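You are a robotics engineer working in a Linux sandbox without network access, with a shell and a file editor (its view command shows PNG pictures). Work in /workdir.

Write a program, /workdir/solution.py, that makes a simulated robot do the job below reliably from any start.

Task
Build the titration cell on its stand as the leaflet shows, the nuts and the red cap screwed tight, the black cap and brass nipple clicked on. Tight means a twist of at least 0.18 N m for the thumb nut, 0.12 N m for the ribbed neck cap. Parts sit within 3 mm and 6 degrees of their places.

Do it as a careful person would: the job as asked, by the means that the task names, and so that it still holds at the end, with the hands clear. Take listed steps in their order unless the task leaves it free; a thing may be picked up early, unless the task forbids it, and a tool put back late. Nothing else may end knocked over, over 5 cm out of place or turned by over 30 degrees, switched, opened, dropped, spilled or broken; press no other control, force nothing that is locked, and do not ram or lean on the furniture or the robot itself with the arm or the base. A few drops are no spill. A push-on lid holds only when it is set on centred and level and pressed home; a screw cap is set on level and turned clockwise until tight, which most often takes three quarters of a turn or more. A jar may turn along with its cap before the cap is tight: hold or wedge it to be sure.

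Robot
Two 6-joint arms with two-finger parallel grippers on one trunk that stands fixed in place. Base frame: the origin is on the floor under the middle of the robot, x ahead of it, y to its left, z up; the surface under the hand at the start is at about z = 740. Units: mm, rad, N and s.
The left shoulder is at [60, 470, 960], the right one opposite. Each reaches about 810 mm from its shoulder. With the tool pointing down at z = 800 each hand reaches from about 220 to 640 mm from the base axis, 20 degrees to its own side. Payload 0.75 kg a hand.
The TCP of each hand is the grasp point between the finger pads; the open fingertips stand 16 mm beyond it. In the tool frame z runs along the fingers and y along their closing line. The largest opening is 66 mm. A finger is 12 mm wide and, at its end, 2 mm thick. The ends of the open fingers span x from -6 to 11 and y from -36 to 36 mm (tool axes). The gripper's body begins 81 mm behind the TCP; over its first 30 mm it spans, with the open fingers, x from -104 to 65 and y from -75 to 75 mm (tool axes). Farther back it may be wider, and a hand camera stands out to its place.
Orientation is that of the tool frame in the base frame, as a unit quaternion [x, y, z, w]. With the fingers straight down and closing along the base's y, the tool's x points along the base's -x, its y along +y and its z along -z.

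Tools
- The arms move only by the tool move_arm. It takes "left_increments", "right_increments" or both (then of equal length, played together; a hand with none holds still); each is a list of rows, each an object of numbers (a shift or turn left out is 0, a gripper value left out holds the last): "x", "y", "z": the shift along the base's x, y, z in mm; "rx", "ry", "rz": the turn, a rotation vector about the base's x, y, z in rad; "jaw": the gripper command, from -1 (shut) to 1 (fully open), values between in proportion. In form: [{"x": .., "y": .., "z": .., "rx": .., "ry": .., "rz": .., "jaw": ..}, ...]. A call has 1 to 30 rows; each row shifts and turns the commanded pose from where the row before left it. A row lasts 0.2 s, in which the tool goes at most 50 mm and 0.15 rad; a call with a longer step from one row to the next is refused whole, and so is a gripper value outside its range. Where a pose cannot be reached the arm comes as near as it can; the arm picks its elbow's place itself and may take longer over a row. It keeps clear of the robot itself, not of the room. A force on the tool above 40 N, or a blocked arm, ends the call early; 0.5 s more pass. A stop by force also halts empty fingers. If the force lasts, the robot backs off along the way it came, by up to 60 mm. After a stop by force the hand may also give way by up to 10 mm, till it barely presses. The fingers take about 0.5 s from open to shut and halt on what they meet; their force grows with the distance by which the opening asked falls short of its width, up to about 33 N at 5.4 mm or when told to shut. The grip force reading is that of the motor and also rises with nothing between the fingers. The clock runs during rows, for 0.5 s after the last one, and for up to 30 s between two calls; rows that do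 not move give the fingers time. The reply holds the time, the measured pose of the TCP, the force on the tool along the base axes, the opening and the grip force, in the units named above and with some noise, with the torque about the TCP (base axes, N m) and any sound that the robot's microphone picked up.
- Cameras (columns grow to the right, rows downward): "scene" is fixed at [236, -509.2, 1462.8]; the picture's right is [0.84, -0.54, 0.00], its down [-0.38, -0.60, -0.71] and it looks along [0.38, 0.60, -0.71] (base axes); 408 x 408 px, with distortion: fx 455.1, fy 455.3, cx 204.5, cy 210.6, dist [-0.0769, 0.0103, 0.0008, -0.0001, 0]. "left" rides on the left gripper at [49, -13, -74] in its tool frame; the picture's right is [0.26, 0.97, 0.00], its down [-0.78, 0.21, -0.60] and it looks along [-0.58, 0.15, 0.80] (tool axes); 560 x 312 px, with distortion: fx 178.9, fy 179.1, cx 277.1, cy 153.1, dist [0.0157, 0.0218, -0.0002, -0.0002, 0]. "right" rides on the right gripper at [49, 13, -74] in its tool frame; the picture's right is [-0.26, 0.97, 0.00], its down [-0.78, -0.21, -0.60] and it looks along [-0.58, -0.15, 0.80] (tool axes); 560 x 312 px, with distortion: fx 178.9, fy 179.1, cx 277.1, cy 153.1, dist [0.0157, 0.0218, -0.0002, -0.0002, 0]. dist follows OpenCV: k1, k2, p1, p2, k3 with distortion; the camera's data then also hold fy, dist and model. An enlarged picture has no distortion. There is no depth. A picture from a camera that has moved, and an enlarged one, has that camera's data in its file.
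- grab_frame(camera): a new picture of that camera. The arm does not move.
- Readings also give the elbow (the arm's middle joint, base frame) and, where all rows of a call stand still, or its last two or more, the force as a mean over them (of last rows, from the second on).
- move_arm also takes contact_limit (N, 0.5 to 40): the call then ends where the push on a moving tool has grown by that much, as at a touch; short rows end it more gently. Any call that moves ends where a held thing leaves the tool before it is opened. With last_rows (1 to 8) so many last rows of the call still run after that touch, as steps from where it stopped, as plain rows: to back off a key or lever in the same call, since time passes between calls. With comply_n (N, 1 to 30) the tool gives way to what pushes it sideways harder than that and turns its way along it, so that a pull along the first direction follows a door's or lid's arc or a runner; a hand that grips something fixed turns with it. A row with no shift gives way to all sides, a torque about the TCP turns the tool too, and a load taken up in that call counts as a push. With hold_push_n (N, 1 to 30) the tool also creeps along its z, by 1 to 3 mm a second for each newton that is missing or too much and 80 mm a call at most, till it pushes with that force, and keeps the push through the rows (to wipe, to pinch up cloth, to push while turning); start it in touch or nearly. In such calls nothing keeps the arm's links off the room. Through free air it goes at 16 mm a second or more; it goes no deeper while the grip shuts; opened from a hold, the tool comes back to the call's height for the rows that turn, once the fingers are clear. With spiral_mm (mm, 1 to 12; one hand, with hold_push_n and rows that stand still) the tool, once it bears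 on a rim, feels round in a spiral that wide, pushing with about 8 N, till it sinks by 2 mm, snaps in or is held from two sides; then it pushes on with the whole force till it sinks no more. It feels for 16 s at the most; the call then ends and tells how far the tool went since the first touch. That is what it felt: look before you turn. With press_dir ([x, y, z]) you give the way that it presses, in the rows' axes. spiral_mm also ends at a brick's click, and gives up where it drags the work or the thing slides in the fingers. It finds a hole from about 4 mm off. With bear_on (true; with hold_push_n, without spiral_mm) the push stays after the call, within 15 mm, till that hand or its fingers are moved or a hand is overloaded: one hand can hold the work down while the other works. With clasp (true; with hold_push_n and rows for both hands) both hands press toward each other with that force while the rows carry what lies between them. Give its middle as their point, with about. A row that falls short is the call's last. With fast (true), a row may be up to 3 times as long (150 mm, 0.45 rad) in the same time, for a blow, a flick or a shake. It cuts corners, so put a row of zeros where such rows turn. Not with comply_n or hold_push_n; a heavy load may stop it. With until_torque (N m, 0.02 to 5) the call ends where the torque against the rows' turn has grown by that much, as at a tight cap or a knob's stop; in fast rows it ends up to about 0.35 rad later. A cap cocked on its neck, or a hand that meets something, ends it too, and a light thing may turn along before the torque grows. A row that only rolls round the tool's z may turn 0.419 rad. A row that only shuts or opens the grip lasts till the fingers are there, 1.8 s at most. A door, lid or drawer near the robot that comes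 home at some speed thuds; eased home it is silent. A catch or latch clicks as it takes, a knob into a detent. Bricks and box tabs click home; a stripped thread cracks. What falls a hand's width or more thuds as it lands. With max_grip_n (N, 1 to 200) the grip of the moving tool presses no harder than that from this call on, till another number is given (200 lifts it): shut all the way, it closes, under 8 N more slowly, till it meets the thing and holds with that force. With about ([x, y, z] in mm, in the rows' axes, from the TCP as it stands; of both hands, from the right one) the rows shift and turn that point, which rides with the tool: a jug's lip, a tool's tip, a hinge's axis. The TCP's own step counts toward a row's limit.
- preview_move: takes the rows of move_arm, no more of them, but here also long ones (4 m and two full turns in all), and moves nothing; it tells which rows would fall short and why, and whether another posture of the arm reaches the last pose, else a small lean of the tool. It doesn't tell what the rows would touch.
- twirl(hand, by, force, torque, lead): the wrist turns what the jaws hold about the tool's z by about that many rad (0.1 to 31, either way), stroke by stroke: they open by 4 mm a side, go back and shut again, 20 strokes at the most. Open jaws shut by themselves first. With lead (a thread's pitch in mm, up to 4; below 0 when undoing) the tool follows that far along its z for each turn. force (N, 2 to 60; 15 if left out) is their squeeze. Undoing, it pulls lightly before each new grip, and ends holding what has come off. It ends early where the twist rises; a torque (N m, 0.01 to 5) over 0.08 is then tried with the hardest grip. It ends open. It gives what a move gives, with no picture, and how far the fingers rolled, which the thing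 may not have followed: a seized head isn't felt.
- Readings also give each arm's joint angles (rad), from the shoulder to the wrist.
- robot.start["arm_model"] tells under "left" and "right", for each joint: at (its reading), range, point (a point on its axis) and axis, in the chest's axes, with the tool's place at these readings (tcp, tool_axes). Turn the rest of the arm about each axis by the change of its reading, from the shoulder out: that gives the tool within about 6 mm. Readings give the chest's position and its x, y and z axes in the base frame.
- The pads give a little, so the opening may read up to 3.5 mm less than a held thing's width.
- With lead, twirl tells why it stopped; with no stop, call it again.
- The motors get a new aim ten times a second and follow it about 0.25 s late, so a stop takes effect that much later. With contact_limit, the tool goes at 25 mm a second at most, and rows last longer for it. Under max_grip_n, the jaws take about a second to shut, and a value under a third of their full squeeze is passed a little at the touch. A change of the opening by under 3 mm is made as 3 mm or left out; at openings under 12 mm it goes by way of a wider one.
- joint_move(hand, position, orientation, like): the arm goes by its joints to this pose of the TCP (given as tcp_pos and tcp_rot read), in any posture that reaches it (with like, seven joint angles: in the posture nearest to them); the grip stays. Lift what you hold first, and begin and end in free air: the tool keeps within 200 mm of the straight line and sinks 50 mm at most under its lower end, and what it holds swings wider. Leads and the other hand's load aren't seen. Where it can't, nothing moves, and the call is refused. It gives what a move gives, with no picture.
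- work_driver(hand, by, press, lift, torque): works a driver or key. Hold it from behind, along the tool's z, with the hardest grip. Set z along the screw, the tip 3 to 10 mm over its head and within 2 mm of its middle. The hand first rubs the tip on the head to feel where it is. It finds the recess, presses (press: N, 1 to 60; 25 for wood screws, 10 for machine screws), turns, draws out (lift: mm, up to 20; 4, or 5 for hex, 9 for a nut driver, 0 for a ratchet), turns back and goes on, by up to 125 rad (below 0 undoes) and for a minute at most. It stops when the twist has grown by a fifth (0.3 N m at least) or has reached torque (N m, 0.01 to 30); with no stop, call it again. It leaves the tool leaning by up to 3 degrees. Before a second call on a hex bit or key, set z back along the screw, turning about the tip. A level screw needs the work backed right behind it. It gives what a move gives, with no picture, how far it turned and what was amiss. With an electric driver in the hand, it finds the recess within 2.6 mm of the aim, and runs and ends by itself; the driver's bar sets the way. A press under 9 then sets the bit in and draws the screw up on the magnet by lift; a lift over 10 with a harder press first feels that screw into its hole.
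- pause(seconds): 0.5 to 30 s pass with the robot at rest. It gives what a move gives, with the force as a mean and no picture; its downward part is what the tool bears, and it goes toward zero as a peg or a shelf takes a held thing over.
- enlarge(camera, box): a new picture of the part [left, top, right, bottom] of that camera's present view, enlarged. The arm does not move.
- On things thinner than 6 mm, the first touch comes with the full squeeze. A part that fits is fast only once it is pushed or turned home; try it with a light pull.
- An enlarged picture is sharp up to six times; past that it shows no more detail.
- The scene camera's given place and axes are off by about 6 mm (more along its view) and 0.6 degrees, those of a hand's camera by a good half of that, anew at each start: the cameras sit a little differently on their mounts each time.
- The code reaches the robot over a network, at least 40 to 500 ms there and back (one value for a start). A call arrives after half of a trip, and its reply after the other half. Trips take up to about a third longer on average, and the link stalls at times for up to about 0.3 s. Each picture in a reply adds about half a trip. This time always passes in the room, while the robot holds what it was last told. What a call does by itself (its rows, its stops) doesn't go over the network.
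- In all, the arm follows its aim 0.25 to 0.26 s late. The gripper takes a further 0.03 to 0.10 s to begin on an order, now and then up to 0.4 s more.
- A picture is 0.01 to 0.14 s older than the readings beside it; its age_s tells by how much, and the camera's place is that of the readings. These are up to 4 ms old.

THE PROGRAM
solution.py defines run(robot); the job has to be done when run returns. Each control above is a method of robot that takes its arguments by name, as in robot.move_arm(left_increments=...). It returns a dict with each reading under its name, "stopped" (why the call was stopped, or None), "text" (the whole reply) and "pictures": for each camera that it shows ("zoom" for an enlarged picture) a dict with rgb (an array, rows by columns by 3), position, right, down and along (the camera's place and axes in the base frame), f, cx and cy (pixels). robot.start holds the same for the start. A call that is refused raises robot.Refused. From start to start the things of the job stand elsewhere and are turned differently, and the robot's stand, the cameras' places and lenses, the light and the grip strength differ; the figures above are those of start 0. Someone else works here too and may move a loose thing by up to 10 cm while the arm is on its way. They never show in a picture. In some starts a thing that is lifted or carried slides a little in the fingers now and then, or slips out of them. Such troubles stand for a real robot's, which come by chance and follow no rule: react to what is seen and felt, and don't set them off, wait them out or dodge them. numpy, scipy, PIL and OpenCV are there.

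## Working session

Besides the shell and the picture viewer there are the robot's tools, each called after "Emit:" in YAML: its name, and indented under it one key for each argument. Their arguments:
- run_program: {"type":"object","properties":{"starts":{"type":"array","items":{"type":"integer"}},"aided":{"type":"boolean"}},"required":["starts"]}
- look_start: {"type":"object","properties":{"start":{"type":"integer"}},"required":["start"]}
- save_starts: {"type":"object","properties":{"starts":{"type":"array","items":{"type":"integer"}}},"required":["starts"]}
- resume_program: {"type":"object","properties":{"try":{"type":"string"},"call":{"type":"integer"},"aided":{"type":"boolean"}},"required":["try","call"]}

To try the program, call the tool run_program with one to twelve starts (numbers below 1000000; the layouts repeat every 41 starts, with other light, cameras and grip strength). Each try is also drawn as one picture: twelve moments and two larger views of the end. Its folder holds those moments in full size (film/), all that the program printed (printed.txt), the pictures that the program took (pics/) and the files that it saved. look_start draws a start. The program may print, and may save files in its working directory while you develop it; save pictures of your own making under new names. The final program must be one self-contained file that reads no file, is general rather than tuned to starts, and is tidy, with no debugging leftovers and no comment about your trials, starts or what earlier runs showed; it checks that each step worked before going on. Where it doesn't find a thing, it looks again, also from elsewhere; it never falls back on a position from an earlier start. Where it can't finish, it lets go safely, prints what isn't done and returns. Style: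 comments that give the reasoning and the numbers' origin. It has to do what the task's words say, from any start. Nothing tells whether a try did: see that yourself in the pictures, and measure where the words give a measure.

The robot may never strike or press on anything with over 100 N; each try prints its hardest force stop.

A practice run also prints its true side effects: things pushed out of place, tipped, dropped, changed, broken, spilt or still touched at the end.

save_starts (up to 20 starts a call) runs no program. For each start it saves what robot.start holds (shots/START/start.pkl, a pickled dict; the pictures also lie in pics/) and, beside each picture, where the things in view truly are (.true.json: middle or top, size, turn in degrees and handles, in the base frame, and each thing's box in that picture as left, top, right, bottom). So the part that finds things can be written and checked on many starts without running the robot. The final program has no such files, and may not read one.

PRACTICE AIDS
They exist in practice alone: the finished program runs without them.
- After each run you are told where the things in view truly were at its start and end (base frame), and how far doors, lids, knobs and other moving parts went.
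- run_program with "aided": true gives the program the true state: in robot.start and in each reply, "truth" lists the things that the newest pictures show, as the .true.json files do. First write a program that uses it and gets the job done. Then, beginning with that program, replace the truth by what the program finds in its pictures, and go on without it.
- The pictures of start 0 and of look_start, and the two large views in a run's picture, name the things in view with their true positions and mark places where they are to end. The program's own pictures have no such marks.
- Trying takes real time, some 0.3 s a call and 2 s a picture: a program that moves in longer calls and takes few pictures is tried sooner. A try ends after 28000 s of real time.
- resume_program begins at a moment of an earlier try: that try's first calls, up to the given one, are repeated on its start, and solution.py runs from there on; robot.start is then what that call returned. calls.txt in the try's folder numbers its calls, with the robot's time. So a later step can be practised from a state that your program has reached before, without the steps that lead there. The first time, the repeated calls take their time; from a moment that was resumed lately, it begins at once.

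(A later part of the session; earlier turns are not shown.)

Emit:
run_program:
  starts: [3011,3012,3013,3014,3015,3016,3017,3018,3019,3020,3021,3022]

```text
start 3011: the program ran to its end; ended at 1841 s after 1050 calls; force stops 0; side effects: none; picture: runs/121_start3011/film.png
truly, at the start (base frame, mm): cell stand middle [448.0, 64.0, 813.0], turned -84.0 degrees; cell cup middle [584.0, 106.0, 777.0], turned -70.0 degrees; cell gasket middle [361.0, 222.0, 745.0], turned -54.0 degrees; cell head middle [477.0, 392.0, 754.0], turned -113.0 degrees; spacer middle [496.0, -102.0, 784.0], turned -104.0 degrees; spacer middle [483.0, -156.0, 784.0], turned -104.0 degrees; small stir bar middle [470.0, -209.0, 756.0], turned -104.0 degrees; joint sleeve middle [443.0, -89.0, 754.0], turned -104.0 degrees; joint sleeve middle [430.0, -143.0, 754.0], turned -104.0 degrees; joint sleeve middle [417.0, -196.0, 754.0], turned -104.0 degrees; septum plug middle [404.0, -250.0, 751.0], turned -104.0 degrees; generator electrode middle [625.0, -98.0, 806.0], turned -102.0 degrees; indicator electrode middle [604.0, -196.0, 810.0], turned -102.0 degrees; gas inlet middle [635.0, -49.0, 807.0], turned -102.0 degrees; bead tube middle [615.0, -147.0, 848.0], turned -102.0 degrees; vent stopper middle [458.0, -263.0, 754.0], turned -104.0 degrees
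truly, at the end (base frame, mm): cell stand middle [357.0, 40.0, 813.0], turned -91.0 degrees; cell cup middle [358.0, 39.0, 817.0], turned -81.0 degrees; cell gasket middle [358.0, 40.0, 854.0], turned -67.0 degrees; cell head middle [358.0, 39.0, 873.0], turned -91.0 degrees; spacer middle [357.0, -15.0, 820.0], turned -82.0 degrees; small stir bar middle [359.0, 39.0, 788.0], turned -3.0 degrees; joint sleeve middle [375.0, 23.0, 872.0], turned -135.0 degrees; joint sleeve middle [375.0, 56.0, 872.0], turned -125.0 degrees; joint sleeve middle [342.0, 56.0, 872.0], turned -106.0 degrees; septum plug middle [341.0, 23.0, 886.0], turned -113.0 degrees; generator electrode middle [375.0, 56.0, 859.0], turned -25.0 degrees; indicator electrode middle [375.0, 23.0, 862.0], turned -96.0 degrees; gas inlet middle [343.0, 56.0, 859.0], turned -64.0 degrees; bead tube middle [376.0, 56.0, 928.0], turned -73.0 degrees; vent stopper middle [375.0, 57.0, 959.0], turned -131.0 degrees; thumb nut middle [357.0, -15.0, 881.0], turned 116.0 degrees
The titration cell is built.

start 3012: the program ran to its end; ended at 2057 s after 1145 calls; force stops 0; side effects: none; picture: runs/121_start3012/film.png
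truly, at the start (base frame, mm): cell stand middle [487.0, 62.0, 813.0], turned -104.0 degrees; cell cup middle [616.0, 232.0, 777.0], turned -113.0 degrees; cell gasket middle [402.0, 228.0, 745.0], turned -64.0 degrees; cell head middle [381.0, 397.0, 754.0], turned -98.0 degrees; spacer middle [467.0, -105.0, 784.0], turned -96.0 degrees; spacer middle [462.0, -160.0, 784.0], turned -96.0 degrees; small stir bar middle [457.0, -214.0, 756.0], turned -96.0 degrees; joint sleeve middle [413.0, -99.0, 754.0], turned -96.0 degrees; joint sleeve middle [407.0, -154.0, 754.0], turned -96.0 degrees; joint sleeve middle [402.0, -209.0, 754.0], turned -96.0 degrees; septum plug middle [397.0, -264.0, 751.0], turned -96.0 degrees; generator electrode middle [598.0, -163.0, 806.0], turned -75.0 degrees; indicator electrode middle [623.0, -260.0, 810.0], turned -75.0 degrees; gas inlet middle [585.0, -115.0, 807.0], turned -75.0 degrees; bead tube middle [611.0, -211.0, 848.0], turned -75.0 degrees; vent stopper middle [451.0, -269.0, 754.0], turned -96.0 degrees
truly, at the end (base frame, mm): cell stand middle [381.0, 27.0, 813.0], turned -103.0 degrees; cell cup middle [382.0, 27.0, 817.0], turned -132.0 degrees; cell gasket middle [382.0, 28.0, 854.0], turned -84.0 degrees; cell head middle [381.0, 27.0, 873.0], turned -103.0 degrees; spacer middle [395.0, 81.0, 820.0], turned -118.0 degrees; spacer middle [369.0, -26.0, 820.0], turned -79.0 degrees; small stir bar middle [383.0, 27.0, 788.0], turned -15.0 degrees; joint sleeve middle [394.0, 7.0, 872.0], turned -148.0 degrees; joint sleeve middle [402.0, 40.0, 872.0], turned -119.0 degrees; joint sleeve middle [369.0, 47.0, 872.0], turned -118.0 degrees; septum plug middle [361.0, 15.0, 886.0], turned -112.0 degrees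; generator electrode middle [402.0, 40.0, 859.0], turned -48.0 degrees; indicator electrode middle [394.0, 7.0, 862.0], turned -66.0 degrees; gas inlet middle [369.0, 47.0, 859.0], turned -63.0 degrees; bead tube middle [402.0, 41.0, 928.0], turned -44.0 degrees; vent stopper middle [402.0, 40.0, 959.0], turned -120.0 degrees
Not done: the stir bar is not seen within 3 mm and 6 degrees of its place in the cup.

start 3013: the program ran to its end; ended at 2084 s after 1194 calls; force stops 0; side effects: none; picture: runs/121_start3013/film.png
truly, at the start (base frame, mm): cell stand middle [463.0, 87.0, 813.0], turned -66.0 degrees; cell cup middle [619.0, 177.0, 777.0], turned -116.0 degrees; cell gasket middle [426.0, 238.0, 745.0], turned -90.0 degrees; cell head middle [431.0, 405.0, 754.0], turned -102.0 degrees; spacer middle [546.0, -122.0, 784.0], turned -116.0 degrees; spacer middle [522.0, -171.0, 784.0], turned -116.0 degrees; small stir bar middle [498.0, -220.0, 756.0], turned -116.0 degrees; joint sleeve middle [497.0, -97.0, 754.0], turned -116.0 degrees; joint sleeve middle [473.0, -147.0, 754.0], turned -116.0 degrees; joint sleeve middle [448.0, -196.0, 754.0], turned -116.0 degrees; septum plug middle [424.0, -245.0, 751.0], turned -116.0 degrees; generator electrode middle [659.0, -161.0, 806.0], turned -98.0 degrees; indicator electrode middle [644.0, -260.0, 810.0], turned -98.0 degrees; gas inlet middle [666.0, -111.0, 807.0], turned -98.0 degrees; bead tube middle [652.0, -210.0, 848.0], turned -98.0 degrees; vent stopper middle [473.0, -270.0, 754.0], turned -116.0 degrees
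truly, at the end (base frame, mm): cell stand middle [369.0, -11.0, 813.0], turned -63.0 degrees; cell cup middle [370.0, -12.0, 817.0], turned -154.0 degrees; cell gasket middle [371.0, -12.0, 854.0], turned -179.0 degrees; cell head middle [370.0, -12.0, 873.0], turned -64.0 degrees; spacer middle [345.0, 38.0, 820.0], turned -92.0 degrees; spacer middle [394.0, -60.0, 820.0], turned -99.0 degrees; small stir bar middle [371.0, -15.0, 788.0], turned 27.0 degrees; joint sleeve middle [392.0, -19.0, 872.0], turned -140.0 degrees; joint sleeve middle [378.0, 11.0, 872.0], turned -78.0 degrees; joint sleeve middle [348.0, -5.0, 872.0], turned -48.0 degrees; septum plug middle [362.0, -34.0, 886.0], turned -93.0 degrees; generator electrode middle [378.0, 11.0, 859.0], turned -69.0 degrees; indicator electrode middle [392.0, -18.0, 862.0], turned -55.0 degrees; gas inlet middle [348.0, -5.0, 859.0], turned -23.0 degrees; bead tube middle [378.0, 11.0, 928.0], turned -66.0 degrees; vent stopper middle [378.0, 11.0, 959.0], turned -44.0 degrees
Not done: the stir bar is not seen within 3 mm and 6 degrees of its place in the cup.

start 3014: the program ran to its end; ended at 1922 s after 1101 calls; force stops 0; side effects: none; picture: runs/121_start3014/film.png
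truly, at the start (base frame, mm): cell stand middle [501.0, 84.0, 813.0], turned -75.0 degrees; cell cup middle [664.0, 143.0, 777.0], turned -104.0 degrees; cell gasket middle [462.0, 234.0, 745.0], turned -96.0 degrees; cell head middle [352.0, 299.0, 754.0], turned -80.0 degrees; spacer middle [524.0, -84.0, 784.0], turned -108.0 degrees; spacer middle [507.0, -137.0, 784.0], turned -108.0 degrees; small stir bar middle [490.0, -189.0, 756.0], turned -108.0 degrees; joint sleeve middle [472.0, -67.0, 754.0], turned -108.0 degrees; joint sleeve middle [455.0, -120.0, 754.0], turned -108.0 degrees; joint sleeve middle [438.0, -172.0, 754.0], turned -108.0 degrees; septum plug middle [421.0, -224.0, 751.0], turned -108.0 degrees; generator electrode middle [657.0, -49.0, 806.0], turned -89.0 degrees; indicator electrode middle [659.0, -149.0, 810.0], turned -89.0 degrees; gas inlet middle [656.0, 1.0, 807.0], turned -89.0 degrees; bead tube middle [658.0, -99.0, 848.0], turned -89.0 degrees; vent stopper middle [473.0, -241.0, 754.0], turned -108.0 degrees
truly, at the end (base frame, mm): cell stand middle [380.0, 87.0, 813.0], turned -84.0 degrees; cell cup middle [380.0, 86.0, 817.0], turned 178.0 degrees; cell gasket middle [380.0, 85.0, 854.0], turned -114.0 degrees; cell head middle [380.0, 86.0, 873.0], turned -84.0 degrees; spacer middle [386.0, 32.0, 820.0], turned -87.0 degrees; small stir bar middle [381.0, 87.0, 788.0], turned 8.0 degrees; joint sleeve middle [398.0, 71.0, 872.0], turned -159.0 degrees; joint sleeve middle [395.0, 103.0, 872.0], turned -130.0 degrees; joint sleeve middle [362.0, 100.0, 872.0], turned -126.0 degrees; septum plug middle [365.0, 68.0, 886.0], turned -136.0 degrees; generator electrode middle [396.0, 104.0, 859.0], turned -26.0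 degrees; bead tube middle [396.0, 103.0, 928.0], turned -64.0 degrees; vent stopper middle [396.0, 103.0, 959.0], turned -132.0 degrees; thumb nut middle [374.0, 141.0, 881.0], turned -177.0 degrees; thumb nut middle [385.0, 32.0, 881.0], turned -155.0 degrees; ribbed neck cap middle [365.0, 68.0, 887.0], turned 124.0 degrees
The titration cell is built.

start 3015: the program ran to its end; ended at 1985 s after 1173 calls; force stops 0; side effects: none; picture: runs/121_start3015/film.png
truly, at the start (base frame, mm): cell stand middle [449.0, 61.0, 813.0], turned -95.0 degrees; cell cup middle [640.0, 166.0, 777.0], turned -98.0 degrees; cell gasket middle [417.0, 233.0, 745.0], turned -58.0 degrees; cell head middle [439.0, 380.0, 754.0], turned -108.0 degrees; spacer middle [499.0, -70.0, 784.0], turned -76.0 degrees; spacer middle [512.0, -123.0, 784.0], turned -76.0 degrees; small stir bar middle [525.0, -177.0, 756.0], turned -76.0 degrees; joint sleeve middle [446.0, -83.0, 754.0], turned -76.0 degrees; joint sleeve middle [459.0, -136.0, 754.0], turned -76.0 degrees; joint sleeve middle [472.0, -190.0, 754.0], turned -76.0 degrees; septum plug middle [485.0, -243.0, 751.0], turned -76.0 degrees; generator electrode middle [638.0, -58.0, 806.0], turned -74.0 degrees; indicator electrode middle [665.0, -155.0, 810.0], turned -74.0 degrees; gas inlet middle [624.0, -10.0, 807.0], turned -74.0 degrees; bead tube middle [651.0, -107.0, 848.0], turned -74.0 degrees; vent stopper middle [538.0, -230.0, 754.0], turned -76.0 degrees
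truly, at the end (base frame, mm): cell stand middle [400.0, 91.0, 813.0], turned -118.0 degrees; cell cup middle [400.0, 90.0, 817.0], turned -95.0 degrees; cell gasket middle [400.0, 90.0, 854.0], turned -85.0 degrees; cell head middle [400.0, 90.0, 873.0], turned -117.0 degrees; spacer middle [426.0, 140.0, 820.0], turned -114.0 degrees; spacer middle [374.0, 42.0, 820.0], turned -89.0 degrees; small stir bar middle [405.0, 99.0, 788.0], turned -35.0 degrees; joint sleeve middle [407.0, 68.0, 872.0], turned -58.0 degrees; joint sleeve middle [422.0, 98.0, 872.0], turned -59.0 degrees; joint sleeve middle [393.0, 113.0, 872.0], turned -104.0 degrees; septum plug middle [378.0, 83.0, 886.0], turned 29.0 degrees; generator electrode middle [422.0, 98.0, 859.0], turned -16.0 degrees; indicator electrode middle [407.0, 68.0, 862.0], turned -32.0 degrees; gas inlet middle [393.0, 113.0, 859.0], turned -133.0 degrees; bead tube middle [422.0, 98.0, 928.0], turned -48.0 degrees; vent stopper middle [422.0, 98.0, 959.0], turned -85.0 degrees
Not done: the stir bar is not seen within 3 mm and 6 degrees of its place in the cup.

start 3016: the program ran to its end; ended at 1766 s after 1115 calls; force stops 0; side effects: none; picture: runs/121_start3016/film.png
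truly, at the start (base frame, mm): cell stand middle [497.0, 63.0, 813.0], turned -92.0 degrees; cell cup middle [616.0, 243.0, 777.0], turned -82.0 degrees; cell gasket middle [350.0, 160.0, 745.0], turned -119.0 degrees; cell head middle [416.0, 412.0, 754.0], turned -98.0 degrees; spacer middle [446.0, -118.0, 784.0], turned -117.0 degrees; spacer middle [420.0, -167.0, 784.0], turned -117.0 degrees; small stir bar middle [395.0, -215.0, 756.0], turned -117.0 degrees; joint sleeve middle [397.0, -92.0, 754.0], turned -117.0 degrees; joint sleeve middle [371.0, -141.0, 754.0], turned -117.0 degrees; joint sleeve middle [346.0, -190.0, 754.0], turned -117.0 degrees; septum plug middle [321.0, -239.0, 751.0], turned -117.0 degrees; generator electrode middle [594.0, -171.0, 806.0], turned -79.0 degrees; indicator electrode middle [614.0, -269.0, 810.0], turned -79.0 degrees; gas inlet middle [584.0, -122.0, 807.0], turned -79.0 degrees; bead tube middle [604.0, -220.0, 848.0], turned -79.0 degrees; vent stopper middle [370.0, -264.0, 754.0], turned -117.0 degrees
truly, at the end (base frame, mm): cell stand middle [403.0, 102.0, 813.0], turned -102.0 degrees; cell cup middle [403.0, 102.0, 817.0], turned -98.0 degrees; cell gasket middle [404.0, 101.0, 854.0], turned -123.0 degrees; cell head middle [403.0, 102.0, 873.0], turned -102.0 degrees; spacer middle [414.0, 156.0, 820.0], turned -146.0 degrees; spacer middle [391.0, 48.0, 820.0], turned -63.0 degrees; small stir bar middle [404.0, 103.0, 788.0], turned 167.0 degrees; joint sleeve middle [416.0, 83.0, 872.0], turned -87.0 degrees; joint sleeve middle [423.0, 115.0, 872.0], turned -118.0 degrees; joint sleeve middle [391.0, 122.0, 872.0], turned -31.0 degrees; septum plug middle [384.0, 90.0, 886.0], turned -15.0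 degrees; generator electrode middle [423.0, 116.0, 859.0], turned -10.0 degrees; indicator electrode middle [415.0, 83.0, 862.0], turned -57.0 degrees; gas inlet middle [391.0, 122.0, 859.0], turned -75.0 degrees; bead tube middle [423.0, 116.0, 928.0], turned -89.0 degrees; vent stopper middle [423.0, 116.0, 959.0], turned -19.0 degrees
The titration cell is built.

start 3017: the program ran to its end; ended at 1659 s after 1105 calls; force stops 0; side effects: none; picture: runs/121_start3017/film.png
truly, at the start (base frame, mm): cell stand middle [513.0, 61.0, 813.0], turned -107.0 degrees; cell cup middle [633.0, 229.0, 777.0], turned -65.0 degrees; cell gasket middle [429.0, 252.0, 745.0], turned -96.0 degrees; cell head middle [453.0, 398.0, 754.0], turned -93.0 degrees; spacer middle [496.0, -119.0, 784.0], turned -113.0 degrees; spacer middle [475.0, -169.0, 784.0], turned -113.0 degrees; small stir bar middle [453.0, -220.0, 756.0], turned -113.0 degrees; joint sleeve middle [445.0, -97.0, 754.0], turned -113.0 degrees; joint sleeve middle [424.0, -148.0, 754.0], turned -113.0 degrees; joint sleeve middle [403.0, -199.0, 754.0], turned -113.0 degrees; septum plug middle [381.0, -249.0, 751.0], turned -113.0 degrees; generator electrode middle [629.0, -139.0, 806.0], turned -111.0 degrees; indicator electrode middle [592.0, -232.0, 810.0], turned -111.0 degrees; gas inlet middle [647.0, -93.0, 807.0], turned -111.0 degrees; bead tube middle [610.0, -186.0, 848.0], turned -111.0 degrees; vent stopper middle [432.0, -271.0, 754.0], turned -113.0 degrees
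truly, at the end (base frame, mm): cell stand middle [411.0, 91.0, 813.0], turned -108.0 degrees; cell cup middle [411.0, 90.0, 817.0], turned -47.0 degrees; cell gasket middle [411.0, 90.0, 854.0], turned -114.0 degrees; cell head middle [411.0, 91.0, 873.0], turned -108.0 degrees; spacer middle [394.0, 38.0, 820.0], turned -133.0 degrees; small stir bar middle [410.0, 87.0, 788.0], turned -17.0 degrees; joint sleeve middle [422.0, 70.0, 872.0], turned -94.0 degrees; joint sleeve middle [433.0, 102.0, 872.0], turned -155.0 degrees; joint sleeve middle [401.0, 111.0, 872.0], turned -125.0 degrees; septum plug middle [390.0, 80.0, 886.0], turned -144.0 degrees; generator electrode middle [433.0, 102.0, 859.0], turned -34.0 degrees; indicator electrode middle [422.0, 70.0, 862.0], turned -95.0 degrees; gas inlet middle [401.0, 110.0, 859.0], turned -86.0 degrees; bead tube middle [433.0, 101.0, 928.0], turned -107.0 degrees; vent stopper middle [433.0, 101.0, 959.0], turned -137.0 degrees; thumb nut middle [428.0, 143.0, 881.0], turned -117.0 degrees
Not done: the stir bar is not seen within 3 mm and 6 degrees of its place in the cup.

start 3018: the program ran to its end; ended at 1761 s after 1065 calls; force stops 1, the hardest at 41 N; side effects: none; picture: runs/121_start3018/film.png
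truly, at the start (base frame, mm): cell stand middle [470.0, 53.0, 813.0], turned -97.0 degrees; cell cup middle [654.0, 246.0, 777.0], turned -102.0 degrees; cell gasket middle [432.0, 248.0, 745.0], turned -79.0 degrees; cell head middle [478.0, 388.0, 754.0], turned -74.0 degrees; spacer middle [524.0, -105.0, 784.0], turned -91.0 degrees; spacer middle [523.0, -160.0, 784.0], turned -91.0 degrees; small stir bar middle [522.0, -215.0, 756.0], turned -91.0 degrees; joint sleeve middle [469.0, -103.0, 754.0], turned -91.0 degrees; joint sleeve middle [468.0, -158.0, 754.0], turned -91.0 degrees; joint sleeve middle [467.0, -213.0, 754.0], turned -91.0 degrees; septum plug middle [466.0, -268.0, 751.0], turned -91.0 degrees; generator electrode middle [650.0, -8.0, 806.0], turned -97.0 degrees; indicator electrode middle [638.0, -107.0, 810.0], turned -97.0 degrees; gas inlet middle [656.0, 42.0, 807.0], turned -97.0 degrees; bead tube middle [644.0, -58.0, 848.0], turned -97.0 degrees; vent stopper middle [521.0, -270.0, 754.0], turned -91.0 degrees
truly, at the end (base frame, mm): cell stand middle [373.0, 33.0, 813.0], turned -97.0 degrees; cell cup middle [374.0, 32.0, 817.0], turned -133.0 degrees; cell gasket middle [374.0, 32.0, 854.0], turned -103.0 degrees; cell head middle [373.0, 33.0, 873.0], turned -97.0 degrees; spacer middle [366.0, -22.0, 820.0], turned -71.0 degrees; joint sleeve middle [388.0, 15.0, 872.0], turned -113.0 degrees; joint sleeve middle [392.0, 47.0, 872.0], turned -53.0 degrees; joint sleeve middle [360.0, 52.0, 872.0], turned 8.0 degrees; septum plug middle [355.0, 19.0, 886.0], turned -60.0 degrees; generator electrode middle [392.0, 48.0, 859.0], turned -147.0 degrees; gas inlet middle [360.0, 52.0, 859.0], turned -133.0 degrees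; bead tube middle [392.0, 48.0, 928.0], turned -88.0 degrees; vent stopper middle [392.0, 48.0, 959.0], turned -2.0 degrees; thumb nut middle [380.0, 87.0, 881.0], turned -150.0 degrees; thumb nut middle [367.0, -22.0, 881.0], turned -126.0 degrees; ribbed neck cap middle [355.0, 18.0, 887.0], turned 156.0 degrees
Not done: the stir bar is not seen within 3 mm and 6 degrees of its place in the cup.

start 3019: the program ran to its end; ended at 2030 s after 1115 calls; force stops 0; side effects: none; picture: runs/121_start3019/film.png
truly, at the start (base frame, mm): cell stand middle [520.0, 59.0, 813.0], turned -81.0 degrees; cell cup middle [653.0, 202.0, 777.0], turned -107.0 degrees; cell gasket middle [414.0, 210.0, 745.0], turned -98.0 degrees; cell head middle [437.0, 407.0, 754.0], turned -109.0 degrees; spacer middle [513.0, -91.0, 784.0], turned -77.0 degrees; spacer middle [525.0, -144.0, 784.0], turned -77.0 degrees; small stir bar middle [537.0, -198.0, 756.0], turned -77.0 degrees; joint sleeve middle [459.0, -103.0, 754.0], turned -77.0 degrees; joint sleeve middle [471.0, -156.0, 754.0], turned -77.0 degrees; joint sleeve middle [483.0, -210.0, 754.0], turned -77.0 degrees; septum plug middle [495.0, -264.0, 751.0], turned -77.0 degrees; generator electrode middle [639.0, -163.0, 806.0], turned -81.0 degrees; indicator electrode middle [655.0, -261.0, 810.0], turned -81.0 degrees; gas inlet middle [631.0, -113.0, 807.0], turned -81.0 degrees; bead tube middle [647.0, -212.0, 848.0], turned -81.0 degrees; vent stopper middle [549.0, -252.0, 754.0], turned -77.0 degrees
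truly, at the end (base frame, mm): cell stand middle [357.0, 21.0, 813.0], turned -78.0 degrees; cell cup middle [358.0, 20.0, 817.0], turned -168.0 degrees; cell gasket middle [358.0, 20.0, 854.0], turned -84.0 degrees; cell head middle [357.0, 21.0, 873.0], turned -79.0 degrees; spacer middle [368.0, -33.0, 820.0], turned -59.0 degrees; small stir bar middle [358.0, 18.0, 788.0], turned -169.0 degrees; joint sleeve middle [377.0, 8.0, 872.0], turned -89.0 degrees; joint sleeve middle [371.0, 41.0, 872.0], turned -64.0 degrees; joint sleeve middle [338.0, 33.0, 872.0], turned -27.0 degrees; septum plug middle [344.0, 1.0, 886.0], turned -45.0 degrees; generator electrode middle [371.0, 41.0, 859.0], turned -49.0 degrees; indicator electrode middle [377.0, 9.0, 862.0], turned -57.0 degrees; gas inlet middle [338.0, 33.0, 859.0], turned -39.0 degrees; bead tube middle [371.0, 41.0, 928.0], turned -47.0 degrees; vent stopper middle [371.0, 41.0, 959.0], turned -83.0 degrees; thumb nut middle [368.0, -33.0, 881.0], turned -176.0 degrees
The titration cell is built.

start 3020: the program ran to its end; ended at 1946 s after 1076 calls; force stops 0; side effects: none; picture: runs/121_start3020/film.png
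truly, at the start (base frame, mm): cell stand middle [501.0, 75.0, 813.0], turned -81.0 degrees; cell cup middle [638.0, 260.0, 777.0], turned -103.0 degrees; cell gasket middle [404.0, 235.0, 745.0], turned -91.0 degrees; cell head middle [465.0, 368.0, 754.0], turned -126.0 degrees; spacer middle [395.0, -59.0, 784.0], turned -58.0 degrees; spacer middle [425.0, -105.0, 784.0], turned -58.0 degrees; small stir bar middle [455.0, -151.0, 756.0], turned -58.0 degrees; joint sleeve middle [349.0, -88.0, 754.0], turned -58.0 degrees; joint sleeve middle [379.0, -135.0, 754.0], turned -58.0 degrees; joint sleeve middle [408.0, -181.0, 754.0], turned -58.0 degrees; septum plug middle [438.0, -227.0, 751.0], turned -58.0 degrees; generator electrode middle [615.0, -155.0, 806.0], turned -101.0 degrees; indicator electrode middle [596.0, -253.0, 810.0], turned -101.0 degrees; gas inlet middle [624.0, -106.0, 807.0], turned -101.0 degrees; bead tube middle [605.0, -204.0, 848.0], turned -101.0 degrees; vent stopper middle [484.0, -198.0, 754.0], turned -58.0 degrees
truly, at the end (base frame, mm): cell stand middle [406.0, 101.0, 813.0], turned -88.0 degrees; cell cup middle [406.0, 101.0, 817.0], turned -172.0 degrees; cell gasket middle [407.0, 102.0, 854.0], turned -105.0 degrees; cell head middle [406.0, 101.0, 873.0], turned -89.0 degrees; spacer middle [405.0, 156.0, 820.0], turned -43.0 degrees; spacer middle [408.0, 46.0, 820.0], turned -86.0 degrees; small stir bar middle [407.0, 103.0, 788.0], turned 179.0 degrees; joint sleeve middle [423.0, 84.0, 872.0], turned -7.0 degrees; joint sleeve middle [422.0, 118.0, 872.0], turned -71.0 degrees; joint sleeve middle [389.0, 117.0, 872.0], turned -70.0 degrees; septum plug middle [390.0, 84.0, 886.0], turned -87.0 degrees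; generator electrode middle [423.0, 118.0, 859.0], turned -32.0 degrees; indicator electrode middle [423.0, 84.0, 862.0], turned -67.0 degrees; gas inlet middle [390.0, 117.0, 859.0], turned -51.0 degrees; bead tube middle [423.0, 118.0, 928.0], turned -109.0 degrees; vent stopper middle [423.0, 118.0, 959.0], turned -87.0 degrees
The titration cell is built.

start 3021: the program ran to its end; ended at 1616 s after 1111 calls; force stops 0; side effects: none; picture: runs/121_start3021/film.png
truly, at the start (base frame, mm): cell stand middle [497.0, 84.0, 813.0], turned -108.0 degrees; cell cup middle [604.0, 238.0, 777.0], turned -94.0 degrees; cell gasket middle [392.0, 235.0, 745.0], turned -94.0 degrees; cell head middle [484.0, 396.0, 754.0], turned -73.0 degrees; spacer middle [469.0, -107.0, 784.0], turned -128.0 degrees; spacer middle [435.0, -151.0, 784.0], turned -128.0 degrees; small stir bar middle [402.0, -194.0, 756.0], turned -128.0 degrees; joint sleeve middle [425.0, -74.0, 754.0], turned -128.0 degrees; joint sleeve middle [392.0, -117.0, 754.0], turned -128.0 degrees; joint sleeve middle [358.0, -161.0, 754.0], turned -128.0 degrees; septum plug middle [325.0, -204.0, 751.0], turned -128.0 degrees; generator electrode middle [573.0, -104.0, 806.0], turned -89.0 degrees; indicator electrode middle [575.0, -204.0, 810.0], turned -89.0 degrees; gas inlet middle [572.0, -54.0, 807.0], turned -89.0 degrees; bead tube middle [574.0, -154.0, 848.0], turned -89.0 degrees; vent stopper middle [368.0, -238.0, 754.0], turned -128.0 degrees
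truly, at the end (base frame, mm): cell stand middle [404.0, 89.0, 813.0], turned -111.0 degrees; cell cup middle [404.0, 89.0, 817.0], turned -83.0 degrees; cell gasket middle [404.0, 87.0, 854.0], turned -106.0 degrees; cell head middle [404.0, 89.0, 873.0], turned -111.0 degrees; spacer middle [424.0, 140.0, 820.0], turned -86.0 degrees; spacer middle [385.0, 38.0, 820.0], turned -123.0 degrees; small stir bar middle [403.0, 86.0, 788.0], turned 155.0 degrees; joint sleeve middle [414.0, 67.0, 872.0], turned -97.0 degrees; joint sleeve middle [426.0, 97.0, 872.0], turned -126.0 degrees; joint sleeve middle [395.0, 109.0, 872.0], turned -154.0 degrees; septum plug middle [383.0, 79.0, 886.0], turned -179.0 degrees; generator electrode middle [426.0, 97.0, 859.0], turned -43.0 degrees; indicator electrode middle [414.0, 67.0, 862.0], turned -74.0 degrees; gas inlet middle [395.0, 109.0, 859.0], turned -146.0 degrees; bead tube middle [426.0, 97.0, 928.0], turned -108.0 degrees; vent stopper middle [426.0, 97.0, 959.0], turned 178.0 degrees
The titration cell is built.

start 3022: the program ran to its end; ended at 1572 s after 1028 calls; force stops 0; side effects: none; picture: runs/121_start3022/film.png
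truly, at the start (base frame, mm): cell stand middle [476.0, 85.0, 813.0], turned -97.0 degrees; cell cup middle [637.0, 257.0, 777.0], turned -100.0 degrees; cell gasket middle [518.0, 226.0, 745.0], turned -90.0 degrees; cell head middle [414.0, 386.0, 754.0], turned -92.0 degrees; spacer middle [476.0, -86.0, 784.0], turned -84.0 degrees; spacer middle [482.0, -141.0, 784.0], turned -84.0 degrees; small stir bar middle [488.0, -196.0, 756.0], turned -84.0 degrees; joint sleeve middle [421.0, -92.0, 754.0], turned -84.0 degrees; joint sleeve middle [427.0, -147.0, 754.0], turned -84.0 degrees; joint sleeve middle [433.0, -202.0, 754.0], turned -84.0 degrees; septum plug middle [439.0, -256.0, 751.0], turned -84.0 degrees; generator electrode middle [620.0, -148.0, 806.0], turned -107.0 degrees; indicator electrode middle [591.0, -244.0, 810.0], turned -107.0 degrees; gas inlet middle [635.0, -100.0, 807.0], turned -107.0 degrees; bead tube middle [605.0, -196.0, 848.0], turned -107.0 degrees; vent stopper middle [494.0, -250.0, 754.0], turned -84.0 degrees
truly, at the end (base frame, mm): cell stand middle [407.0, 99.0, 813.0], turned -104.0 degrees; cell cup middle [407.0, 99.0, 817.0], turned -98.0 degrees; cell gasket middle [407.0, 98.0, 854.0], turned -106.0 degrees; cell head middle [407.0, 99.0, 873.0], turned -104.0 degrees; spacer middle [420.0, 153.0, 820.0], turned -113.0 degrees; spacer middle [395.0, 46.0, 820.0], turned -90.0 degrees; small stir bar middle [407.0, 99.0, 788.0], turned 170.0 degrees; joint sleeve middle [420.0, 79.0, 872.0], turned -47.0 degrees; joint sleeve middle [428.0, 112.0, 872.0], turned -118.0 degrees; joint sleeve middle [396.0, 118.0, 872.0], turned 2.0 degrees; septum plug middle [387.0, 87.0, 886.0], turned 0.0 degrees;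 generator electrode middle [428.0, 112.0, 859.0], turned -40.0 degrees; indicator electrode middle [420.0, 79.0, 862.0], turned -8.0 degrees; gas inlet middle [396.0, 118.0, 859.0], turned -78.0 degrees; bead tube middle [428.0, 112.0, 928.0], turned -37.0 degrees; vent stopper middle [428.0, 112.0, 959.0], turned -108.0 degrees
The titration cell is built.
```

```bash
cd /workdir; cat dev/pour.py | cut -c1-200; echo ------; cat dev/poke0.py | cut -c1-200; echo; grep -l -E "pour|poke" runs/*/solution.py | sed 's/runs\///; s/\/sol.*//' | tr '\n' ' '; echo; grep -l "bardrop" runs/*/solution.py | sed 's/runs\///; s/_.*//' | uniq -c | tr '\n' ' '
```

```text
from go import *
def force_pour(n=1):
    """Makes the first n looks into the cup after a drop report the bar 5 mm off."""
    old,look=Job.drop_in,Job.lies_in; left=[n]; fresh=[False]
    def drop_in(s,*a):
        old(s,*a); left[0]-=1; fresh[0]=True
    def lies_in(s,bar,seat):
        ok=look(s,bar,seat)
        s.log('true offset' if fresh[0] else 'after pour',ok,bar.point(0,0,12.5)-seat.pose()[0])
        if fresh[0] and left[0]>=0: bar.p=bar.p+[6,0,0]
        fresh[0]=False
        return ok
    Job.drop_in,Job.lies_in=drop_in,lies_in
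------
from go import *
def bar_truth(g,cup):
    r=g.robot.grab_frame(camera='scene'); T={t['name']:t for t in r['truth']}
    for cam in ('left','right'):
        if 'small stir bar' in T and 'cell cup' in T: break
        r=g.robot.grab_frame(camera=cam); T.update({t['name']:t for t in r['truth']})
    if 'small stir bar' not in T: return None
    b,c=T['small stir bar'],T['cell cup']; return np.subtract(b['centre'],c['centre'])[:2],b['yaw']-90
def setup(robot,run):
    g=resume(robot,run,'stir_bar'); g.stop=None
    rod,cup,bar=(g.named[n] for n in ('gas inlet','cup','stir bar'))
    seat=Seat(cup,(0,0,3+1.8-rod.kind.foot),70)
    arm=g.fetch(rod,[seat]).arm; spin=g.line_up(arm,rod,seat)
    def at(xy,h=0):
        p,R=g.hand_for(rod,seat,spin,h); return p+np.r_[xy,0],R
    def tip(): return rod.point(0,0,rod.kind.foot)-cup.point(0,0,3)
    return g,arm,rod,cup,bar,at,tip
def state(bar,cup): return (bar.point(0,0,12.5)-cup.pose()[0])[:2],unit(bar.pose()[1][:2,2])
def look(g,arm,bar,cup,rod):
    bar.loosen([3,3,0.05,0,0,0.2]); ok=[]
    for cam in (arm.other.camera,arm.camera):
        v=cam.shoot(cup.point(0,0,12)[None],36); ok+=[g.fit(v,cup,cup.parent),g.fit(v,rod),g.fit(v,bar)]
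    c,u=state(bar,cup); g.log('LOOK',ok,c,bearing(u)/DEG,'truth',bar_truth(g,cup))

066_start98 067_start98 068_start98 069_start123 069_start125 069_start127 069_start129 069_start131 069_start133 069_start136 069_start139 070_start124 070_start127 070_start129 070_start133 070_start137 070_start139 077_start25 078_start25 
      4 074       3 075       6 095       6 096       7 099 
```

```bash
cd /workdir; cat dev/bardrop2.py | cut -c1-220; cat dev/dropstat2.py | cut -c1-200
```

```text
from go import *
import core
Fit.run=__import__('harness')._run      # no overlays
def cycles(robot,variants,count):
    g=Rig(Log(robot)); g.flaws=[]; g.save=lambda n:None
    g.survey(); bar=g.named['stir bar']; kind=bar.kind
    g.persist(bar,None,lambda: g.put_down(bar) or True)
    out=open('drops.txt','w'); rng=np.random.default_rng(int(abs(bar.p[0])*1000))
    bodies=[t.body() for t in g.things if t is not bar]
    grid=np.array([[x,y,TABLE+5] for x in range(320,520,15) for y in range(-300,400,15)])
    free=np.array([min(b.clearance(p[None],90) for b in bodies) for p in grid])
    eff=np.array([np.maximum(g.effort(p+12*EZ,0),g.effort(p+90*EZ,0)) for p in grid])
    k=(free-6*eff.min(1)).argmax(); place=grid[k]; side=g.arms[eff[k].argmin()]
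    g.log('place',place,free[k],eff[k]); R=rz(bearing(place-side.shoulder))@ry(np.pi/2)
    todo=itertools.cycle(variants); seats=on_bench(kind,place,R,True)+on_bench(kind,place,rz(np.pi)@R,True)
    def home():
        g.TILTS=Job.TILTS; kind.grips=[kind.grip]; g.shift(bar,g.fetch(bar,seats)); return True
    g.persist(bar,None,home)
    for i in range(count):
        def cycle():
            v=next(todo); d=v.get('off',0)*rng.choice([-1,1])
            g.TILTS=np.array([0.]); kind.grips=[Grip((8+d,17+d),8.9)]
            way=g.plan(bar,seats)
            if not way.arm or way.ease<-8: home(); return False
            arm,seat=way.arm,way.seat
            arm.send([{}],max_grip_n=v.get('grip',200))
            g.grasp(arm,bar,way.grip,way.hand); Rg=arm.pose()[1]; c=Rg.T@(bar.point(0,0,12.5)-arm.pose()[0])
            bar.grip=way.grip; bar.hand_to(arm,[.1,.1,.1,.001,.001,.001])
            held,Rb=bar.p+bar.R@[0,0,12.5],swing(bar.R[:,2],unit(bar.R[:,2]*[1,0,1]))@bar.R; held[1]=0
            bar.p,bar.R=inverse(squared(kind,inverse((held-Rb@[0,0,12.5],Rb))))
            g.rise(arm,28)
            spin=g.setting(bar,seat)[1]
            goal=g.hand_for(bar,seat,spin,v.get('h',36))
            mid=goal[0]+goal[1]@(bar.p+bar.R@[0,0,12.5]); W=turn(goal[1][:,0]*v.get('roll',0)*DEG)@turn(goal[1][:,1]*v.get('pitch',0)*DEG); goal=(mid+W@(goal[0]-mid),W@goal[1])
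            g.go(arm,arm.solve(*raised(goal,20))); g.sink(arm,goal,(10,4,0),9)
            if v.get('light'): arm.send([{'jaw':-1.},{},{}],max_grip_n=v['light'])
            if v.get('wait'): arm.send([{}]*v['wait'])
            gap=arm.gap; p0=bar.point(0,0,12.5); R0=bar.pose()[1]; ax=unit(R0[:,2]*[1,1,0]); tx=arm.pose()[1][:,0]
            pitch=np.arcsin(R0[2,2]*np.sign(ax@tx))/DEG; ax=ax*np.sign(ax@tx); tilt=lean(-arm.pose()[1])/DEG
            arm.held,arm.shut=0.,False
            arm.send([{'jaw':float(2*v.get('open',12.9)/66-1)},{}],**({'max_grip_n':200} if v.get('light') or v.get('grip') else {}))
            Rl=rz(bearing(R0[:,2]))@ry(np.pi/2); q=np.r_[p0[:2],TABLE+4.45]
            bar.put(None,q-Rl[:,2]*12.5,Rl,[3,3,0.3,0.02,0.02,0.1])
            if arm.gap<28: arm.jaw(30)
            view=arm.camera.shoot(q[None],45)
            guesses=[(None,q+d*ax-(rz(a)@Rl)[:,2]*12.5,rz(a)@Rl) for d in (0,-4,4,-8,8,-12,12,-18,18,-25,25) for a in (0,.25,-.25)]
            ok=g.try_out(view,bar,guesses,[3,3,0.3,0.02,0.02,0.15])
            d=bar.point(0,0,12.5)-q
            print(v['name'],round(pitch,2),int(bool(ok)),gap,round(d@ax,1),round(d@np.cross(EZ,ax),1),round(np.arcsin(bar.pose()[1][:,2]@np.cross(EZ,ax))/DEG,1),round(tilt),g.robot.n,*c.round(1),file=out,flush=True)
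            if not ok: raise Hitch('lost')
            return True
        try: g.persist(bar,None,cycle)
        except Trouble as e: print(e); break
import glob,numpy as np,sys
rows=[]
for k,f in enumerate(sorted(x for a in sys.argv[1:] for x in glob.glob('/workdir/runs/%s_*/drops.txt'%a))):
    rows+=[(l.split()[0],k,*map(float,l.split()[1:])) for l in open(f)]
N=np.array([r[0] for r in rows]); A=np.array([r[1:] for r in rows])
k,pitch,ok,gap,al,ac,rot,tilt,n,cx,cy,cz=A[:,:12].T
bad=(ok==0)|(np.hypot(al,ac)>3.5)|(abs(rot)>6)
def table(name,v,edges):
    print(name,' | '.join('%g..%g: %d/%d (+%d)'%(a,b,bad[m].sum(),m.sum(),(bad&m&(al>0)).sum()) for a,b in zip(edges,edges[1:]) for m in [(v>=a)&(v<b)] if m.any()))
print(' | '.join('%s %d/%d'%(x,bad[N==x].sum(),(N==x).sum()) for x in sorted(set(N))))
table('run',k,range(40)); table('pitch',pitch,[-9,-.3,-.15,-.05,.05,.15,.3,9]); table('cx',cx,[-9,0,1,2,3,4,5,6,7,19])
table('cy',cy,[-9,-1.5,-.8,-.3,.3,.8,1.5,9]); table('cz',cz,[0,11,12,12.5,13,13.5,14,15,19]); table('gap',gap,[0,6.9,7.05,7.15,7.25,7.35,7.5,9])
for x in sorted(set(N)):
    m=(N==x)&~bad; print(x,'good: along mean %.2f sd %.2f across mean %.2f sd %.2f rot sd %.2f'%(al[m].mean(),al[m].std(),ac[m].mean(),ac[m].std(),rot[m].std()))
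```

```bash
cd /workdir; python3 dev/dropstat2.py 095 096 099 2>&1 | cut -c1-260; echo; for r in 074 075; do cat runs/${r}_*/drops.txt | awk '{n[$1]++; if (($5*$5+$6*$6)>12.25 || $3==0) b[$1]++} END{for(k in n) printf "%s %d/%d | ",k,b[k],n[k]; print ""}'; done; for r in 074 075 095 096 099; do grep -h "name" $(ls -d runs/${r}_* | head -1)/solution.py | cut -c1-400; done
```

```text
Traceback (most recent call last):
  File "/workdir/dev/dropstat2.py", line 5, in <module>
    N=np.array([r[0] for r in rows]); A=np.array([r[1:] for r in rows])
                                        ~~~~~~~~^^^^^^^^^^^^^^^^^^^^^^^
ValueError: setting an array element with a sequence. The requested array has an inhomogeneous shape after 1 dimensions. The detected shape was (1186,) + inhomogeneous part.

A 0/6 | B 0/6 | C 15/29 | 
A 26/87 | B 29/83 | 
def run(robot): cycles(robot,[dict(name='A'),dict(name='B',light=3),dict(name='C',tilt=5)],60)
def run(robot): cycles(robot,[dict(name=n,tilt=t,light=l) for t in (0,1,-1,0,2,-2,0,1.5,-1.5,3) for n,l in (('A',0),('B',3))],50)
def run(robot): cycles(robot,[dict(name='H%d'%h,h=h) for h in (36,32,28,24)],60)
def run(robot): cycles(robot,[dict(name='A'),dict(name='W',open=40),dict(name='Ao',off=2.5),dict(name='Wo',open=40,off=2.5),dict(name='Wh',open=40,h=60)],100)
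def run(robot): cycles(robot,[dict(name='A'),dict(name='R',roll=15),dict(name='S',roll=-32),dict(name='G',grip=5),dict(name='P',pitch=.5),dict(name='Q',pitch=-.5)],108)
```

```bash
cd /workdir; for d in runs/066_* runs/067_* runs/068_* runs/069_* runs/070_* runs/077_* runs/078_*; do echo "$(basename $d): $(tr '\n' ' ' < $d/printed.txt | cut -c1-150)"; grep -E "true offset|after pour|LOOK" $d/log.txt | cut -c1-130 | head -8 | sed 's/^/     /'; done
```

```text
066_start98: Traceback (most recent call last):   File "solution.py", line 6, in run     try: g.work()          ~~~~~~^^   File "/workdir/dev/go.py", line 18, in w
067_start98: Traceback (most recent call last):   File "solution.py", line 6, in run     try: g.work()          ~~~~~~^^   File "/workdir/dev/go.py", line 18, in w
068_start98: drop_in True Traceback (most recent call last):   File "solution.py", line 6, in run     try: g.work()          ~~~~~~^^   File "/workdir/dev/go.py", 
069_start123: stopped after stir bar 
     262 true offset [0.1 1.1 0. ]
     376 true offset [-0.2  0.4  0. ]
     485 true offset [ 0.6 -1.6  0. ]
069_start125: stopped after stir bar 
     276 true offset [-1.3 -1.1  0. ]
     388 true offset [ 0.2 -2.7  0. ]
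     503 true offset [-1.4  0.6  0. ]
     764 true offset [ 0.4 -0.6  0. ]
069_start127: stopped after stir bar 
     261 true offset [ 0.4 -0.4  0. ]
069_start129: stopped after stir bar 
     254 true offset [ 0.2 -0.4  0. ]
069_start131: stopped after stir bar 
     293 true offset [1.  0.6 0. ]
     398 true offset [-0.4 -0.3  0. ]
     558 true offset [-0.2 -0.6 -0. ]
069_start133: stopped after stir bar 
     337 true offset [-1.   0.6  0. ]
069_start136: stopped after stir bar 
     258 true offset [ 1.9  0.2 -0. ]
     562 true offset [ 1.4 -0.9  0. ]
     672 true offset [-0.2 -1.3  0. ]
069_start139: stopped after stir bar 
     258 true offset [-0.9 -1.4  0. ]
     379 true offset [-1.  -1.3  0. ]
070_start124: FAILED after ['cup'] Trouble('no hand can bring the stir bar to its place') 
     275 true offset True [-0.6 -5.4  0. ]
     347 after pour False [-64.1 286.6 -38.8]
070_start127: FAILED after ['cup'] Trouble('no hand can bring the stir bar to its place') 
     264 true offset True [0.  2.6 0. ]
     313 after pour False [-33.3 280.9 -39.1]
070_start129: stopped after stir bar 
     263 true offset True [0.1 0.8 0. ]
     316 after pour False [149.1 118.7 -41.7]
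     355 true offset True [ 0.7 -0.4 -0. ]
     415 after pour False [168.8 120.8 -40.9]
     454 true offset False [0. 0. 0.]
     508 after pour False [167.8 121.5 -41.6]
     544 true offset True [-0.2 -0.2  0. ]
070_start133: FAILED after ['cup'] Trouble('no hand can bring the stir bar to its place') 
     286 true offset True [ 0.4 -2.3  0. ]
     335 after pour False [ 31.1 167.2 -40.9]
070_start137: stopped after stir bar 
     267 true offset True [1.5 1.  0. ]
     378 after pour True [ 7.7 -6.7  0. ]
     386 after pour True [ 7.6 -6.9  0. ]
     477 after pour False [ -48.9 -245.3  -39.9]
     543 true offset True [ 0.1 -0.3  0. ]
     623 after pour False [ -50.1 -238.5  -39.6]
     694 true offset True [ 0.7 -1.7  0. ]
070_start139: FAILED after ['cup'] Trouble('no hand can bring the stir bar to its place') 
     262 true offset True [-0.9 -1.1  0. ]
     346 after pour False [   2.4 -226.7  -38.5]
077_start25: Traceback (most recent call last):   File "<frozen runpy>", line 203, in _run_module_as_main   File "<frozen runpy>", line 88, in _run_code   File "/o
078_start25: 
     287 LOOK [np.True_, np.True_, np.True_, np.True_, np.True_, np.False_] [15.4  1.7] -90.43 truth (array([15.,  2.]), -90.0)
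     299 LOOK [np.True_, np.True_, np.False_, np.True_, np.True_, np.False_] [15.4  1.7] -90.38 truth (array([14.,  1.]), -269.0)
     313 LOOK [np.True_, np.True_, np.True_, np.True_, np.True_, np.False_] [14.8 -1.9] -92.29 truth (array([15., -2.]), 88.0)
     329 LOOK [np.True_, np.False_, np.True_, np.True_, np.False_, np.False_] [12.3 -1.9] -96.79 truth (array([11., -2.]), 83.0)
```

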